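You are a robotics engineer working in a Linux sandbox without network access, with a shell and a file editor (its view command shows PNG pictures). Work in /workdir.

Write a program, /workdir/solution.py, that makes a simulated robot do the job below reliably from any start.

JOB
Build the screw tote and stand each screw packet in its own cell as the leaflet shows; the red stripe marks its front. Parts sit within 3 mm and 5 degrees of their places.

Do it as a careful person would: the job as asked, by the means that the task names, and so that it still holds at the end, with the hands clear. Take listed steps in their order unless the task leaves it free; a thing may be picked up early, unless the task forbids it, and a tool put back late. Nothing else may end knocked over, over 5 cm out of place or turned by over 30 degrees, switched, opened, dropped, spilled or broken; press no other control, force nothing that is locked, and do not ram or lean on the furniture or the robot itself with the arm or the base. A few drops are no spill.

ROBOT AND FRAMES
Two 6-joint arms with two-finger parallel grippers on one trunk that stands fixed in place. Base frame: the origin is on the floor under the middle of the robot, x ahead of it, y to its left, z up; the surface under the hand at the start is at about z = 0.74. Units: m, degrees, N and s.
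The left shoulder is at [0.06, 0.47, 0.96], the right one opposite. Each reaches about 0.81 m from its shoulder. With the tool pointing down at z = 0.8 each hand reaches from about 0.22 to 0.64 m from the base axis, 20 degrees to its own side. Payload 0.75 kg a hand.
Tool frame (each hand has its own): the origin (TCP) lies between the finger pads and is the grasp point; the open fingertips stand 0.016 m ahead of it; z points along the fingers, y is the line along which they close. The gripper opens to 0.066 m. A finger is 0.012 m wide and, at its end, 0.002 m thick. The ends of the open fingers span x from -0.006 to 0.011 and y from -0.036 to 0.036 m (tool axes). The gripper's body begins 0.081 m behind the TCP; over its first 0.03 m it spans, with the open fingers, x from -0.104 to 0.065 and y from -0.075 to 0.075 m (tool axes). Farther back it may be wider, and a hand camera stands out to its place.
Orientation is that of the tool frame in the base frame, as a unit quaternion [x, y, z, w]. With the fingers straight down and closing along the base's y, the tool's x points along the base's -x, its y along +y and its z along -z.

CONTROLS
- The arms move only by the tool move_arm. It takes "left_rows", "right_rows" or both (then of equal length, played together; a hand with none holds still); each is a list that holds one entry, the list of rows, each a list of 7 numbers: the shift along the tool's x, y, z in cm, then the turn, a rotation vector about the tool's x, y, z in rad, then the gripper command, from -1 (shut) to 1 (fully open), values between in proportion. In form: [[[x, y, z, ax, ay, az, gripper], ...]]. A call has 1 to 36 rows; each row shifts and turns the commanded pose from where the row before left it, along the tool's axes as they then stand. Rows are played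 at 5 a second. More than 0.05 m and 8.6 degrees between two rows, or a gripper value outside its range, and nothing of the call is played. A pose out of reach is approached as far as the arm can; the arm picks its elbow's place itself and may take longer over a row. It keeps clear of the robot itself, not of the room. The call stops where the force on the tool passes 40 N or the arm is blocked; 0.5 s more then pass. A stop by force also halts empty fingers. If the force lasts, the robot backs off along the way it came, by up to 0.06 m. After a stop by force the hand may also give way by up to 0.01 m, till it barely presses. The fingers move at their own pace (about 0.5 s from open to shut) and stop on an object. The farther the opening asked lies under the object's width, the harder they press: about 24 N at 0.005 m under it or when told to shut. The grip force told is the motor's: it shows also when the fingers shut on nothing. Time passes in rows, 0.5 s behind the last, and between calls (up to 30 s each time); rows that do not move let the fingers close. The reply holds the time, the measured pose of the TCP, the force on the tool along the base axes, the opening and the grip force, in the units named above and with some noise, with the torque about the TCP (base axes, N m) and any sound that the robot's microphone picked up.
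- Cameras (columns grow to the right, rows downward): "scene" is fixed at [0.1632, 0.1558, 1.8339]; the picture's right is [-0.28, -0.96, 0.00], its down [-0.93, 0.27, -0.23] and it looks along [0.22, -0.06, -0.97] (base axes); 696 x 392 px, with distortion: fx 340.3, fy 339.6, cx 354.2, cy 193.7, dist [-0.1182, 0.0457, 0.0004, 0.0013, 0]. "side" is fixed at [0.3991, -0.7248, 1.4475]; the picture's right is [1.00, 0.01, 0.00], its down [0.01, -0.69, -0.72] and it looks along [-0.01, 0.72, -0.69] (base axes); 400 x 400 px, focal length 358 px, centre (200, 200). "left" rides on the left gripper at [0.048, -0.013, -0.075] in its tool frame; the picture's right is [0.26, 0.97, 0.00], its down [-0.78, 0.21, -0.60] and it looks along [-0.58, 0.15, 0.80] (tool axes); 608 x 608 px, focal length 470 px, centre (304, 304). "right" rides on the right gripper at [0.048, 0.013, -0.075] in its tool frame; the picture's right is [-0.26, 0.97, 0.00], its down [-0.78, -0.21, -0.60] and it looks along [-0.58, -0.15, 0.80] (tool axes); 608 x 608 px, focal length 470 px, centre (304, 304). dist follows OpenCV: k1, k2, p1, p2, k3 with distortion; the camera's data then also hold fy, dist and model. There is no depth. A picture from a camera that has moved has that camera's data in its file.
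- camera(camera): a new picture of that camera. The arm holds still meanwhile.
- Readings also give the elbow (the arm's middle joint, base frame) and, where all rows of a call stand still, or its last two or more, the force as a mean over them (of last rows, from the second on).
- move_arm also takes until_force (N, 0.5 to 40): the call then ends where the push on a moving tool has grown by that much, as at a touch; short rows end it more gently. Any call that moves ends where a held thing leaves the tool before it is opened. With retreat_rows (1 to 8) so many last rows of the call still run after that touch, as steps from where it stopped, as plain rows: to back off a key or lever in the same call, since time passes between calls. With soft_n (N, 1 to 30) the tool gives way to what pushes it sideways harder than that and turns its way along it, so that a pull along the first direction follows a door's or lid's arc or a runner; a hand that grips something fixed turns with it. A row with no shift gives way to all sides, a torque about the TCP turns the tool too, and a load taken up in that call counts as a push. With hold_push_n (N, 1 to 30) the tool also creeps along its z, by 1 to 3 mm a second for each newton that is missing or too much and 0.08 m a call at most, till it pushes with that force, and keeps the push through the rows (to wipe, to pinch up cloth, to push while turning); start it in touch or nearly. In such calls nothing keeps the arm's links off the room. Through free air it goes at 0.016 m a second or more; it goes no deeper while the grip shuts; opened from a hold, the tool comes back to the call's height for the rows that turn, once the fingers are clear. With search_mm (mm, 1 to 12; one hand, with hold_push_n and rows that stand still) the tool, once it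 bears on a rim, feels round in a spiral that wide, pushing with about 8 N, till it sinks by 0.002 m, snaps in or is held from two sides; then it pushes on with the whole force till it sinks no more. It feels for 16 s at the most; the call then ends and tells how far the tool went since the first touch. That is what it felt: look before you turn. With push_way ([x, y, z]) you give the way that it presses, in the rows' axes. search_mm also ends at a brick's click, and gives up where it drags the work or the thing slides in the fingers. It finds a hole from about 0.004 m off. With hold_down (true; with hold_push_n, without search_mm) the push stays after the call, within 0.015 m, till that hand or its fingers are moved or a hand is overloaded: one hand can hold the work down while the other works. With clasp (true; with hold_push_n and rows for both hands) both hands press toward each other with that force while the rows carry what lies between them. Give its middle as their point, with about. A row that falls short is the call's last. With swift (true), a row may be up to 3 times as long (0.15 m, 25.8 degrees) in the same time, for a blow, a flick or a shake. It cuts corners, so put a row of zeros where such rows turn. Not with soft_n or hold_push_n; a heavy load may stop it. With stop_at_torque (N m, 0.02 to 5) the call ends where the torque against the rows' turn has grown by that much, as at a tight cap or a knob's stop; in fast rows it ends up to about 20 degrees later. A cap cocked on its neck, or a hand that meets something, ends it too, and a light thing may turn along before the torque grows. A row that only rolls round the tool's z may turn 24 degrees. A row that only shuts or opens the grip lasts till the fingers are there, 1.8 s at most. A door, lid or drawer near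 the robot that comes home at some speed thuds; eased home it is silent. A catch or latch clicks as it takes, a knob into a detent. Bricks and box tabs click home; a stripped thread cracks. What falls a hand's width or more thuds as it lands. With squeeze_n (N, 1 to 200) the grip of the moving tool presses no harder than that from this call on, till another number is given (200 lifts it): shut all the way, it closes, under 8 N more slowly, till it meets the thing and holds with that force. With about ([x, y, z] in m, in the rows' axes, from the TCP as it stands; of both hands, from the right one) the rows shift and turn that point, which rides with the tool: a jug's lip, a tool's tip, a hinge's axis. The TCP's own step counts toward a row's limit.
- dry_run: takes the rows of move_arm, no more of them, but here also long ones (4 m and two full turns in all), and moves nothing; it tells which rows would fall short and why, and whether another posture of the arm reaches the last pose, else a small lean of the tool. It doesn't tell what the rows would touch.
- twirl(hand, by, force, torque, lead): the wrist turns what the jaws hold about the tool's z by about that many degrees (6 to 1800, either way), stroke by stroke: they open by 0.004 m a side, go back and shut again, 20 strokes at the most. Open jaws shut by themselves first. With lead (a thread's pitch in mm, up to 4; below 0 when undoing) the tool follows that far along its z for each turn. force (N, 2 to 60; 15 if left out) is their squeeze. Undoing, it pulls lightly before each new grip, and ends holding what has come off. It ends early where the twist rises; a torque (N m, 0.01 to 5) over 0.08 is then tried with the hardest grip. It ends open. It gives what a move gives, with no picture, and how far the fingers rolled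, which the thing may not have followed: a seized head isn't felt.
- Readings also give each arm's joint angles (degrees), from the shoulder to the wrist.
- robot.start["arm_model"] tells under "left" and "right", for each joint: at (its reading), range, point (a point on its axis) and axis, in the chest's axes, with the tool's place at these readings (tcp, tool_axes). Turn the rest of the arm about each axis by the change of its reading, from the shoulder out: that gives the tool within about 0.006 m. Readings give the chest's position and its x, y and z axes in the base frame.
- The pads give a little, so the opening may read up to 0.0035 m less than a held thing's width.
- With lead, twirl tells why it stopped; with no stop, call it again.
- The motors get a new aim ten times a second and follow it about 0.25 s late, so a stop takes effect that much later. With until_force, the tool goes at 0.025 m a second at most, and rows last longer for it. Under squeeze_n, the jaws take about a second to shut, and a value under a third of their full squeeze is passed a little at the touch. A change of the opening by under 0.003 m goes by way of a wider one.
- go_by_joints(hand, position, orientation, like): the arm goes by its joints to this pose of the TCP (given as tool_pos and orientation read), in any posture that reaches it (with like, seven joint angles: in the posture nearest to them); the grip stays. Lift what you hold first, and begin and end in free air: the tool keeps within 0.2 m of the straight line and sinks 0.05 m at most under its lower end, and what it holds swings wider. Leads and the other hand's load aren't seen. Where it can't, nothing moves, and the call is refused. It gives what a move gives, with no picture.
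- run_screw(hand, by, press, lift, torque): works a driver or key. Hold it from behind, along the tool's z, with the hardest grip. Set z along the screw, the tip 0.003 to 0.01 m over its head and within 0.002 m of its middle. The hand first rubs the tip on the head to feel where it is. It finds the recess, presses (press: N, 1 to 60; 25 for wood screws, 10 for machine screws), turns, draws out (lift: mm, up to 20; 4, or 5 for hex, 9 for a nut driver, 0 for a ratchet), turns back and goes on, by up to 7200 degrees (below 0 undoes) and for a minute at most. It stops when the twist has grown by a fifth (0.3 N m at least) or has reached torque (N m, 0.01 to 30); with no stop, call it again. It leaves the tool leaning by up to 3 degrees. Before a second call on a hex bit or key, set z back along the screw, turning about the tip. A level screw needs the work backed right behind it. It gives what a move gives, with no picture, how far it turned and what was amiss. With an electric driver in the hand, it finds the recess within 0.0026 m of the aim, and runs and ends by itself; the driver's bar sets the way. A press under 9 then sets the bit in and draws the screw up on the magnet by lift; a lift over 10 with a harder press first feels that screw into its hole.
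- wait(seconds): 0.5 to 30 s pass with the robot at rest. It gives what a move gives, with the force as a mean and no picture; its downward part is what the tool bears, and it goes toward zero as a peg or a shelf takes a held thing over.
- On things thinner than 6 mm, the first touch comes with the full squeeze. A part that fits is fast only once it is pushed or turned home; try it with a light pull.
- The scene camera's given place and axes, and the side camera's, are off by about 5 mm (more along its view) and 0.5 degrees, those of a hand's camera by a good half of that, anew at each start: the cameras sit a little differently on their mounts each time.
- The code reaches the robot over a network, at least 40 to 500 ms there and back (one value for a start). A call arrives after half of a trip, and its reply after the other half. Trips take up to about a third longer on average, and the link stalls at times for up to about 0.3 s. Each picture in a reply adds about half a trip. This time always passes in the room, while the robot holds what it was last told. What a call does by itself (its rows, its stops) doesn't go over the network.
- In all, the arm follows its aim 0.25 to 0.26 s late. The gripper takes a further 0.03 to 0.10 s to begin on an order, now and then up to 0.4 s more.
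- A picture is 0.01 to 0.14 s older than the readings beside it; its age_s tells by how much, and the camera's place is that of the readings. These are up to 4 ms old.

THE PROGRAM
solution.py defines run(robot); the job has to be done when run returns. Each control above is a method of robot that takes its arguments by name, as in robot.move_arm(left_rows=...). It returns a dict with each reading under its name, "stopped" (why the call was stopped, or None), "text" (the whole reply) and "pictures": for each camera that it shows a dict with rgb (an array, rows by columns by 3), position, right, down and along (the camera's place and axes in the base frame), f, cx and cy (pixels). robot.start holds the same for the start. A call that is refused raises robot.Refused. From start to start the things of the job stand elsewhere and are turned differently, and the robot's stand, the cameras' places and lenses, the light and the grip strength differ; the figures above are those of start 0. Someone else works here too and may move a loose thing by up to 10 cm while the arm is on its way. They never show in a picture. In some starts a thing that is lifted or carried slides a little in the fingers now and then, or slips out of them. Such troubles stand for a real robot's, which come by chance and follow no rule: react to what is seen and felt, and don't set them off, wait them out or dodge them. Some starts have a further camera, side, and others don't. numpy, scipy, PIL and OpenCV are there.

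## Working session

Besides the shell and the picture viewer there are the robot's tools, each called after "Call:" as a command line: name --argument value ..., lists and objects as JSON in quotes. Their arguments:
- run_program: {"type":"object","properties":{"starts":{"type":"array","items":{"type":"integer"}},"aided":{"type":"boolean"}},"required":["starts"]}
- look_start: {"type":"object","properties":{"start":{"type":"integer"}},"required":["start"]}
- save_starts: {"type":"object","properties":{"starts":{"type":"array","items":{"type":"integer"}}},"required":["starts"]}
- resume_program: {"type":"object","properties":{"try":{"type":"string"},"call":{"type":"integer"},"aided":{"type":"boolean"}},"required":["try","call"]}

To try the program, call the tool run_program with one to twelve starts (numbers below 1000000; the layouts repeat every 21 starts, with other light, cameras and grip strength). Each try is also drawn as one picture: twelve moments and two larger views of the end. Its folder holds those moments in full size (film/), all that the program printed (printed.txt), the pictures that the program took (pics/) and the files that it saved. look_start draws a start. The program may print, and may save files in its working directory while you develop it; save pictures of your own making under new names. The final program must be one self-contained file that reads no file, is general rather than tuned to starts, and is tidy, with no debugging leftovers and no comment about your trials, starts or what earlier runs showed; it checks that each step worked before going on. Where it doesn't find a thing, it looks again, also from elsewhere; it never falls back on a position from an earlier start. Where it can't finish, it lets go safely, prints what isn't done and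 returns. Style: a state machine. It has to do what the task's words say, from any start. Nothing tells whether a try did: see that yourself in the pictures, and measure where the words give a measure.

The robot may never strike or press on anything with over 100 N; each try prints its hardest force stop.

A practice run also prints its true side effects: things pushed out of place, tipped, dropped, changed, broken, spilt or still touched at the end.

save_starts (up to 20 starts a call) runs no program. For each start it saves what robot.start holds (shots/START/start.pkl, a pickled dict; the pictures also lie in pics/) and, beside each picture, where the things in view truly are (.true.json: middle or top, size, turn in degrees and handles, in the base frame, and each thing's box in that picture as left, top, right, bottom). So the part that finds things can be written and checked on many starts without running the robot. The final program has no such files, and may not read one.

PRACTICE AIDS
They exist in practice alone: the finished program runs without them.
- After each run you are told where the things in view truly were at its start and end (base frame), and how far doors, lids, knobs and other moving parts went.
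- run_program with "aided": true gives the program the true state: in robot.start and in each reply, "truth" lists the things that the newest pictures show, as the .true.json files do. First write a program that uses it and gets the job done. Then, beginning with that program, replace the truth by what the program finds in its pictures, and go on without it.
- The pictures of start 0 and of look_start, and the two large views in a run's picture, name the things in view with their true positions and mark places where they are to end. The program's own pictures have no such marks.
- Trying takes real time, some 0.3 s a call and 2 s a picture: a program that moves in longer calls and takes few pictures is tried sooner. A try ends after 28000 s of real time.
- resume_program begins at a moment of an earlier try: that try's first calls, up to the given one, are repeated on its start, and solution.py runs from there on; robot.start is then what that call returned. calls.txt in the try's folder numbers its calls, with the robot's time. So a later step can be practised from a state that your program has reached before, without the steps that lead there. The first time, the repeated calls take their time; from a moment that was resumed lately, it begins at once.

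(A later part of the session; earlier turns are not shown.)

```bash
cd /workdir && cat src/b_parts.py src/c_belief.py
```

```text
# ---------------------------------------------------------------------------------------------
# The kit: shapes (given in mm) and their places on the tote's floor
# ---------------------------------------------------------------------------------------------

# Lowest hue, highest hue and least saturation of each material.
TINTS = {'red': (-14, 13, .45), 'orange': (15, 33, .6), 'yellow': (41, 68, .5), 'green': (95, 160, .28),
         'blue': (205, 238, .33), 'purple': (248, 300, .28), 'pine': (31, 62, .25), 'brown': (15, 34, .27),
         'wood': (15, 55, .27)}
COLOURS = tuple(TINTS)[:6]
HALF_TURN = about(2, math.pi)


def rectangle(half_x, half_y, x=0, y=0):
    return [(x - half_x, y - half_y), (x + half_x, y - half_y), (x + half_x, y + half_y), (x - half_x, y + half_y)]


def circle(radius, x=0, y=0):
    return [(x + radius * math.cos(a), y + radius * math.sin(a)) for a in np.arange(10) * 36 * DEG]


def mirrored(right_half):
    return list(right_half) + [(-x, y) for x, y in reversed(right_half)]


class Shape:
    """Edges to fit, tinted points to recognise, boxes to keep clear of and spots to pinch."""

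    def __init__(self, kind, tint, symmetries=(), lying=(), step=5):
        self.kind, self.tint, self.step = kind, tint, step
        self.name = f'{tint} packet' if kind == 'packet' else kind
        self.turns = [IDENTITY, *symmetries]
        self.attitudes = [IDENTITY] + [about(axis, math.pi / 2) for axis in lying]
        self.facings = [IDENTITY]           # the ways round that differ only in small marks
        self.edges = np.zeros((0, 4, 3))    # point, tangent and the normals of the two faces
        self.radius = np.zeros(0)           # of the outline of a round peg
        self.segment = np.zeros(0, int)
        self.boxes = np.zeros((0, 2, 3))    # middle and half size
        self.paint = np.zeros((0, 3))
        self.paint_tint = np.zeros(0, int)
        self.pinches = []

    def edge(self, a, b, normal_a, normal_b, radius=0):
        a, b = np.array(a, float), np.array(b, float)
        length = norm(b - a)
        count = max(round(length / self.step), min(3, round(length / 2.5)), 1)
        rows = [[(a + (b - a) * (i + .7) / (count + .4)) * MM, unit(b - a), normal_a, normal_b] for i in range(count)]
        self.edges = np.concatenate([self.edges, rows])
        self.radius = np.r_[self.radius, [radius * MM] * count]
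        self.segment = np.r_[self.segment, [self.segment.max(initial=-1) + 1] * count]

    def prism(self, outline, low, high, axes=(X, Y, Z), caps=(-1, 1), sides=True):
        """The edges of an outline (anticlockwise; a hole's clockwise) drawn out along the third axis."""
        corners, up = np.array(outline, float) @ np.array(axes[:2]), axes[2]
        for a, b, c in zip(corners, np.roll(corners, -1, 0), np.roll(corners, -2, 0)):
            out, next_out = np.cross(unit(b - a), up), np.cross(unit(c - b), up)
            for cap in caps:
                level = up * (high if cap > 0 else low)
                self.edge(a + level, b + level, cap * up, out)
            if sides and np.cross(out, next_out) @ up > .9:
                self.edge(b + up * low, b + up * high, out, next_out)
        return self

    def hole(self, outline, low, high, caps=(1,), axes=(X, Y, Z)):
        return self.prism(outline[::-1], low, high, axes, caps, sides=False)

    def tinted(self, points, tint):
        self.paint = np.concatenate([self.paint, points * MM])
        self.paint_tint = np.r_[self.paint_tint, [list(TINTS).index(tint)] * len(points)]
        return self

    def box(self, half_x, half_y, low, high, y=0, painted=True):
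        middle, half = np.array([0, y, (low + high) / 2]), np.array([half_x, half_y, (high - low) / 2])
        self.boxes = np.concatenate([self.boxes, [[middle * MM, half * MM]]])
        counts = np.round(np.sqrt(half / 1.8)).astype(int)
        points = middle + half * grid(*[(2 * np.arange(n) + 1) / n - 1 for n in counts])
        return self.tinted(points, self.tint) if painted else self

    def block(self, half_x, half_y, low, high, caps=(-1, 1)):
        return self.prism(rectangle(half_x, half_y), low, high, caps=caps).box(half_x, half_y, low, high)

    def pinch(self, points, closing, width, cost=0.0, face=None):
        """Spots for the fingers. On a face, given by its normal, they reach in with their very tips only."""
        self.pinches += [(np.array(p) * MM, closing, width * MM, cost, face) for p in points]
        return self

    def add(self, other, pose, hidden):
        """Takes in another shape, less the points that are hidden."""
        edges, boxes = rotate(pose, other.edges), np.abs(rotate(pose, other.boxes))
        edges[:, 0], boxes[:, 0] = carry(pose, other.edges[:, 0]), carry(pose, other.boxes[:, 0])
        paint = carry(pose, other.paint)
        edge_shown, paint_shown = ~hidden(edges[:, 0]), ~hidden(paint) & (other.paint[:, 2] >= other.middle[2])
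        self.edges = np.concatenate([self.edges, edges[edge_shown]])
        self.radius = np.r_[self.radius, other.radius[edge_shown]]
        self.boxes = np.concatenate([self.boxes, boxes])
        self.paint = np.concatenate([self.paint, paint[paint_shown]])
        self.paint_tint = np.r_[self.paint_tint, other.paint_tint[paint_shown]]

    def corners(self):
        return (self.boxes[:, :1] + self.boxes[:, 1:] * grid(*[(-1, 1)] * 3)).reshape(-1, 3)

    def middle(self):
        return (self.corners.min(0) + self.corners.max(0)) / 2

    def size(self):
        return norm(self.corners - self.middle, axis=1).max()

    def symmetries(self):
        return shift(self.middle) @ np.array(self.turns) @ shift(-self.middle)

    def nearest(self, pose, other):
        """Of the poses that look like this one, that which is turned least against the other."""
        return max(pose @ self.symmetries, key=lambda twin: np.sum(twin[:3, :3] * other[:3, :3]))

    def shaken(self, poses, sizes):
        """The poses after random shifts and turns in the room's axes, each of which moves the shape by about its size."""
        steps = RANDOM.normal(size=(len(poses), 6)) * sizes
        arm, middle = rotate(poses, self.corners - self.middle), carry(poses, self.middle)
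        steps[:, 3:] /= np.sqrt((dot(arm, arm)[..., None] - arm ** 2).max(1))
        return shift(middle) @ motion(steps) @ shift(-middle) @ poses

    def resting(self, attitude, spot, level=TABLE_Z):
        """The pose with this attitude whose middle is over the spot and whose foot is on the level."""
        height = level - rotate(attitude, self.corners - self.middle)[..., 2].min(-1)
        return shift(spot * [1, 1, 0] + np.multiply.outer(height, Z)) @ attitude @ shift(-self.middle)


POST_X, POST_Y, SLOT_X, CELL_X, CELL_Y = 107, 62, 33, 66.5, 28
TENON, POST_TOP, PEG_TOP, SLOT_DEPTH, RACK_FOOT, RACK_PITCH = 13.7, 44.3, 63.3, 10, 8, 40
HOLDER_HOLES, HOLDER_HEIGHT = (-82.5, -27.5, 27.5, 82.5), 20
UPRIGHT = (X, Z, -Y)
ANY_WAY_UP = [about(axis, math.pi) for axis in range(3)]


def floor_shape():
    shape = Shape('floor', 'pine', step=7).prism(rectangle(125, 80), -14, 0, caps=(1,)).box(125, 80, -18, 0)
    for x, y in grid((-POST_X, POST_X), (-POST_Y, POST_Y)):
        shape.hole(rectangle(7.3, 7.3, x, y), 0, 0).pinch([(x, math.copysign(74.65, y), -1.5)], Y, 10.7, 5)
    for x in (-SLOT_X, SLOT_X):
        shape.hole(rectangle(3.3, 58.5, x), 0, 0)
    for a, b in itertools.pairwise([(-50, -80, 0), (-50, -68.5, 0), (50, -68.5, 0), (50, -80, 0)]):
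        shape.edge(a, b, Z, Z)
    for y in (0, 20, 38):
        shape.pinch({(0, -y, -1.5), (0, y, -1.5)}, X, 2 * SLOT_X - 6.6, y / 200)
    return shape.tinted(grid(range(-35, 36, 10), (-77, -75, -73), [0]), 'red')


def post_shape():
    """The grooves face +x and +y."""
    gap, root = 3.5, 6
    body = [(-11, -11), (11, -11), (11, -gap), (root, -gap), (root, gap), (11, gap),
            (11, 11), (gap, 11), (gap, root), (-gap, root), (-gap, 11), (-11, 11)]
    shape = Shape('post', 'brown', lying=[0], step=4).prism(body, 0, POST_TOP).box(11, 11, 0, POST_TOP)
    shape.facings = about(2, np.arange(4) * math.pi / 2)
    shape.block(7, 7, -TENON, 0, caps=(-1,)).box(2.8, 2.8, POST_TOP, PEG_TOP)
    for radius in (-4, 4):
        shape.edge((0, 0, POST_TOP), (0, 0, PEG_TOP - 2), 0 * Z, 0 * Z, radius)
    for closing in (X, Y):
        shape.pinch([(0, 0, 30)], closing, 22).pinch([(0, 0, 38), (0, 0, 8)], closing, 22, .6)
    for angle in np.arange(0, 180, 22.5) * DEG:
        shape.pinch([(0, 0, POST_TOP + 8)], rotate(about(2, angle), X), 8, 3)
    return shape


def board_shape(kind, tint, half, height, top=(), symmetries=ANY_WAY_UP):
    outline = mirrored([(half - 3, 0), (half, 3), (half, height - 3), (half - 3, height), *top])
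    shape = Shape(kind, tint, symmetries, [0]).prism(outline, -3, 3, UPRIGHT, sides=False).box(half, 3, 0, height)
    for x in np.arange(13 if top else 0, half - 8, 15):
        shape.pinch({(side * x, 0, z) for side in (-1, 1) for z in (13, height - 13)}, Y, 6, (x / 45) ** 2)
    for x, side in grid(np.arange(-90, 91, 15), (-1, 1)):
        if 10 * bool(top) <= abs(x) < half - 8:
            shape.pinch([(x, 3 * side, height / 2)], Z, height, 1 + (x / 45) ** 2, side * Y)
    return shape


def handle_shape():
    outline = mirrored([(27.3, 0), (29.3, 2), (29.3, 21.7), (36.7, 21.7), (36.7, 2), (38.7, 0), (103, 0), (103, 43),
                        (92.6, 43), (62.7, 105.5), (48.7, 115.4)])
    shape = Shape('handle', 'brown', [HALF_TURN], [0]).prism(outline, -3, 3, UPRIGHT, sides=False)
    for y, (z, normal) in itertools.product((-3, 3), ((72.5, Z), (97.6, -Z))):
        shape.edge((-28, y, z), (28, y, z), Y * y / 3, normal)
    shape.box(103, 3, 0, 44).box(85, 3, 44, 73).box(70, 3, 73, 98, painted=False).box(58, 3, 98, 115.4)
    shape.pinch([(0, 0, 104)], Y, 6).pinch([(-30, 0, 104), (30, 0, 104)], Y, 6, .6)
    for x, side in grid((-20, 0, 20), (-1, 1)):
        shape.pinch([(x, 3 * side, 106.5)], Z, 17.8, 1, side * Y)
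    return shape.pinch([(side * x, 0, z) for side in (-1, 1) for x, z in ((10, 14), (56, 88), (70, 58), (88, 25))], Y, 6, 2)


def rail_shape():
    shape = Shape('rail', 'brown', ANY_WAY_UP, [0]).block(74, 11, 0, 16)
    for x in (-POST_Y, POST_Y):
        shape.hole(circle(4.8, x), 0, 16, caps=(-1, 1))
    for x in (0, -20, 20, -45, 45):
        shape.pinch([(x, 0, 8)], Y, 22, (x / 35) ** 2).pinch([(x, 0, 8)], Z, 16, (x / 35) ** 2)
    return shape.pinch([(0, 0, 4), (0, 0, 12)], Y, 22, 1)


def packet_shape(colour):
    shape = Shape('packet', colour, [HALF_TURN], [0, 1]).block(26, 21, 0, 66)
    shape.facings = [IDENTITY, raised(about(1, math.pi), .066)]
    for z, cost, face in ((54, 1, None), (60.5, .3, None), (62.5, 1, None), (66, 8, Z)):
        shape.pinch([(0, y, z) for y in (-10, 10)], X, 52, cost, face)
    for z in (14, 33, 52):
        shape.pinch([(0, 0, z)], X, 52).pinch([(0, 0, z)], Y, 42)
    return shape


def holder_shape():
    shape = Shape('holder', 'pine', [HALF_TURN], [0], step=7).block(105, 20, 0, HOLDER_HEIGHT)
    for x in HOLDER_HOLES:
        shape.hole(rectangle(8, 8, x), 0, HOLDER_HEIGHT)
    return shape.pinch([(0, 0, 10)], Y, 40).pinch([(-40, 0, 10), (40, 0, 10)], Y, 40, 1)


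FLOOR, POST, HANDLE, RAIL, HOLDER = floor_shape(), post_shape(), handle_shape(), rail_shape(), holder_shape()
LONG_WALL, SHORT_WALL = board_shape('long wall', 'pine', 100.5, 44), board_shape('short wall', 'pine', 55.5, 44)
DIVIDER = board_shape('divider', 'brown', 58, 52.4, [(5.7, 52.4), (3.7, 50.4), (3.7, 30.6)], [HALF_TURN])
BOARDS = (LONG_WALL, SHORT_WALL, DIVIDER, HANDLE)
PACKETS = {colour: packet_shape(colour) for colour in COLOURS}
RACK = Shape('rack', 'wood').box(50, 136, 0, 23)
HOLDER_SLOTS = [(POST, pose) for pose in shift(grid(HOLDER_HOLES, [0], [HOLDER_HEIGHT]) * MM)]
RACK_SLOTS = [(shape, shift(np.array([0, (i - 3) * RACK_PITCH, RACK_FOOT]) * MM)) for i, shape in
              enumerate([LONG_WALL, LONG_WALL, SHORT_WALL, SHORT_WALL, DIVIDER, DIVIDER, HANDLE])]
# ---------------------------------------------------------------------------------------------
# What is believed about the room and the robot: an extended Kalman filter over a tree of frames
# ---------------------------------------------------------------------------------------------

class Belief:
    def __init__(self):
        self.mean = np.zeros(0)
        self.cov = np.zeros((0, 0))

    def add(self, sigmas):
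        start = len(self.mean)
        self.mean = np.r_[self.mean, np.zeros(6)]
        self.cov = np.pad(self.cov, (0, 6))
        self.cov[start:, start:] = np.diag(sigmas ** 2)
        return slice(start, start + 6)

    def fade(self, slot, keep, sigmas):
        """Keeps that share of what is known of a variable."""
        self.mean[slot] *= keep
        self.cov[slot] *= keep
        self.cov[:, slot] *= keep
        self.cov[slot, slot] += np.diag(sigmas ** 2) * (1 - keep ** 2)

    def measure(self, jacobian, residual, sigmas):
        cross = self.cov @ jacobian.T
        gain = cross @ np.linalg.inv(jacobian @ cross + np.diag(np.square(sigmas)))
        self.mean += gain @ residual
        self.cov -= gain @ cross.T
        self.cov = (self.cov + self.cov.T) / 2


class Frame:
    """An uncertain pose within its parent frame, or within the room where it has none."""

    def __init__(self, belief, parent, anchor, sigmas):
        self.belief, self.parent, self.anchor = belief, parent, anchor
        self.slot = belief.add(sigmas)

    @property
    def local(self):
        return self.anchor @ motion(self.belief.mean[self.slot])

    @property
    def pose(self):
        return self.parent.pose @ self.local if self.parent else self.local

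    def inherited(self):
        return self.parent.jacobian() if self.parent else np.zeros((6, len(self.belief.mean)))

    def jacobian(self):
        """How the frame moves in the room with each variable of the belief."""
        out = self.inherited()
        out[:, self.slot] += adjoint(self.pose)
        return out

    def relative_jacobian(self, other):
        return adjoint(inverse(self.pose)) @ (self.jacobian() - (other.jacobian() if other else 0))

    def doubt(self, other=None):
        """The standard deviations of the pose against another frame."""
        jacobian = self.relative_jacobian(other)
        return np.sqrt(np.abs(np.diag(jacobian @ self.belief.cov @ jacobian.T)))

    def reset(self, parent, local, sigmas):
        self.parent, self.anchor = parent, local
        self.belief.fade(self.slot, 0, sigmas)

    def attach(self, parent):
        """From now on the frame moves with this parent."""
        pose, change, belief = self.pose, self.relative_jacobian(parent), self.belief
        belief.cov[self.slot] = change @ belief.cov
        belief.cov[:, self.slot] = belief.cov @ change.T
        belief.mean[self.slot] = 0
        self.parent, self.anchor = parent, inverse(parent.pose) @ pose if parent else pose

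    def loosen(self, sigmas, pivot=None):
        """Allows for a move of unknown direction, in the frame's own axes or those of a pivot."""
        root = np.diag(sigmas) if pivot is None else adjoint(inverse(self.pose) @ pivot) * sigmas
        self.belief.cov[self.slot, self.slot] += root @ root.T

    def relabel(self, step):
        """Moves the frame by a known step in its own axes."""
        self.attach(self.parent)
        change, cov = adjoint(inverse(step)), self.belief.cov
        cov[self.slot] = change @ cov[self.slot]
        cov[:, self.slot] = cov[:, self.slot] @ change.T
        self.anchor = self.anchor @ step

    def pin(self, other, pose, sigmas, pivot=None):
        """Takes in that the frame is at this pose, which is tied to the other frame."""
        change = np.eye(6) if pivot is None else adjoint(inverse(pivot) @ self.pose)
        self.belief.measure(change @ self.relative_jacobian(other), change @ offset(self.pose, pose), sigmas)


class Thing(Frame):
    def __init__(self, belief, shape):
        super().__init__(belief, None, IDENTITY, spread(1, 1))
        self.shape, self.name = shape, shape.name
        self.found = False      # its place is known at least roughly
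        self.checked = False    # a hand's camera has seen it there
        self.astray = False     # it has gone missing, and may have fallen over
        self.seat = None        # its place on the tote, once it sits there
        self.facing = np.zeros(len(shape.facings))      # votes for each way round

    @property
    def middle(self):
        return carry(self.pose, self.shape.middle)

    @property
    def may_lean(self):
        return self.astray and len(self.shape.attitudes) > 1

    @property
    def facing_known(self):
        return len(self.facing) == 1 or self.facing[0] - self.facing[1:].max() >= 1


class Solids:
    """The boxes of some shapes at some poses."""

    def __init__(self, placed):
        placed = list(placed)
        poses = np.concatenate([pose @ shift(shape.boxes[:, 0]) for shape, pose in placed] + [np.zeros((0, 4, 4))])
        self.half = np.concatenate([shape.boxes[:, 1] for shape, _ in placed] + [np.zeros((0, 3))])
        self.middle, self.inward = poses[:, :3, 3], inverse(poses)
        self.extent = dot(np.abs(poses[:, :3, :3]), self.half[:, None])

    @classmethod
    def of(cls, things):
        return cls((thing.shape, thing.pose) for thing in things)

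    def near(self, points, margin):
        return ((self.middle - self.extent < points.max(0) + margin) &
                (self.middle + self.extent > points.min(0) - margin)).all(1)

    def distance(self, points, limit=.08):
        """From each point to the nearest box, up to a limit; below zero inside one."""
        flat = points.reshape(-1, 3)
        near = self.near(flat, limit)
        beyond = np.abs(carry(self.inward[near], flat)) - self.half[near, None]
        outside = np.maximum(beyond, 0)
        distance = np.sqrt(dot(outside, outside)) + np.minimum(beyond.max(-1), 0)
        return distance.min(0, initial=limit).reshape(points.shape[:-1])

    def free_share(self, eye, points):
        """How much of the way from the eye to each point is free."""
        near = self.near(np.vstack([points, eye]), 0)
        start, half = carry(self.inward[near], eye)[:, None], self.half[near, None] - .3 * MM
        way = carry(self.inward[near], points) - start + 1e-12
        first, second = (-half - start) / way, (half - start) / way
        enter, leave = np.minimum(first, second).max(-1), np.maximum(first, second).min(-1)
        return np.where(np.maximum(enter, 0) < leave, enter, 1).min(0, initial=1)

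    def hide(self, eye, points):
        """Which of the points lie behind a box as seen from the eye."""
        return self.free_share(eye, points) < 1
```

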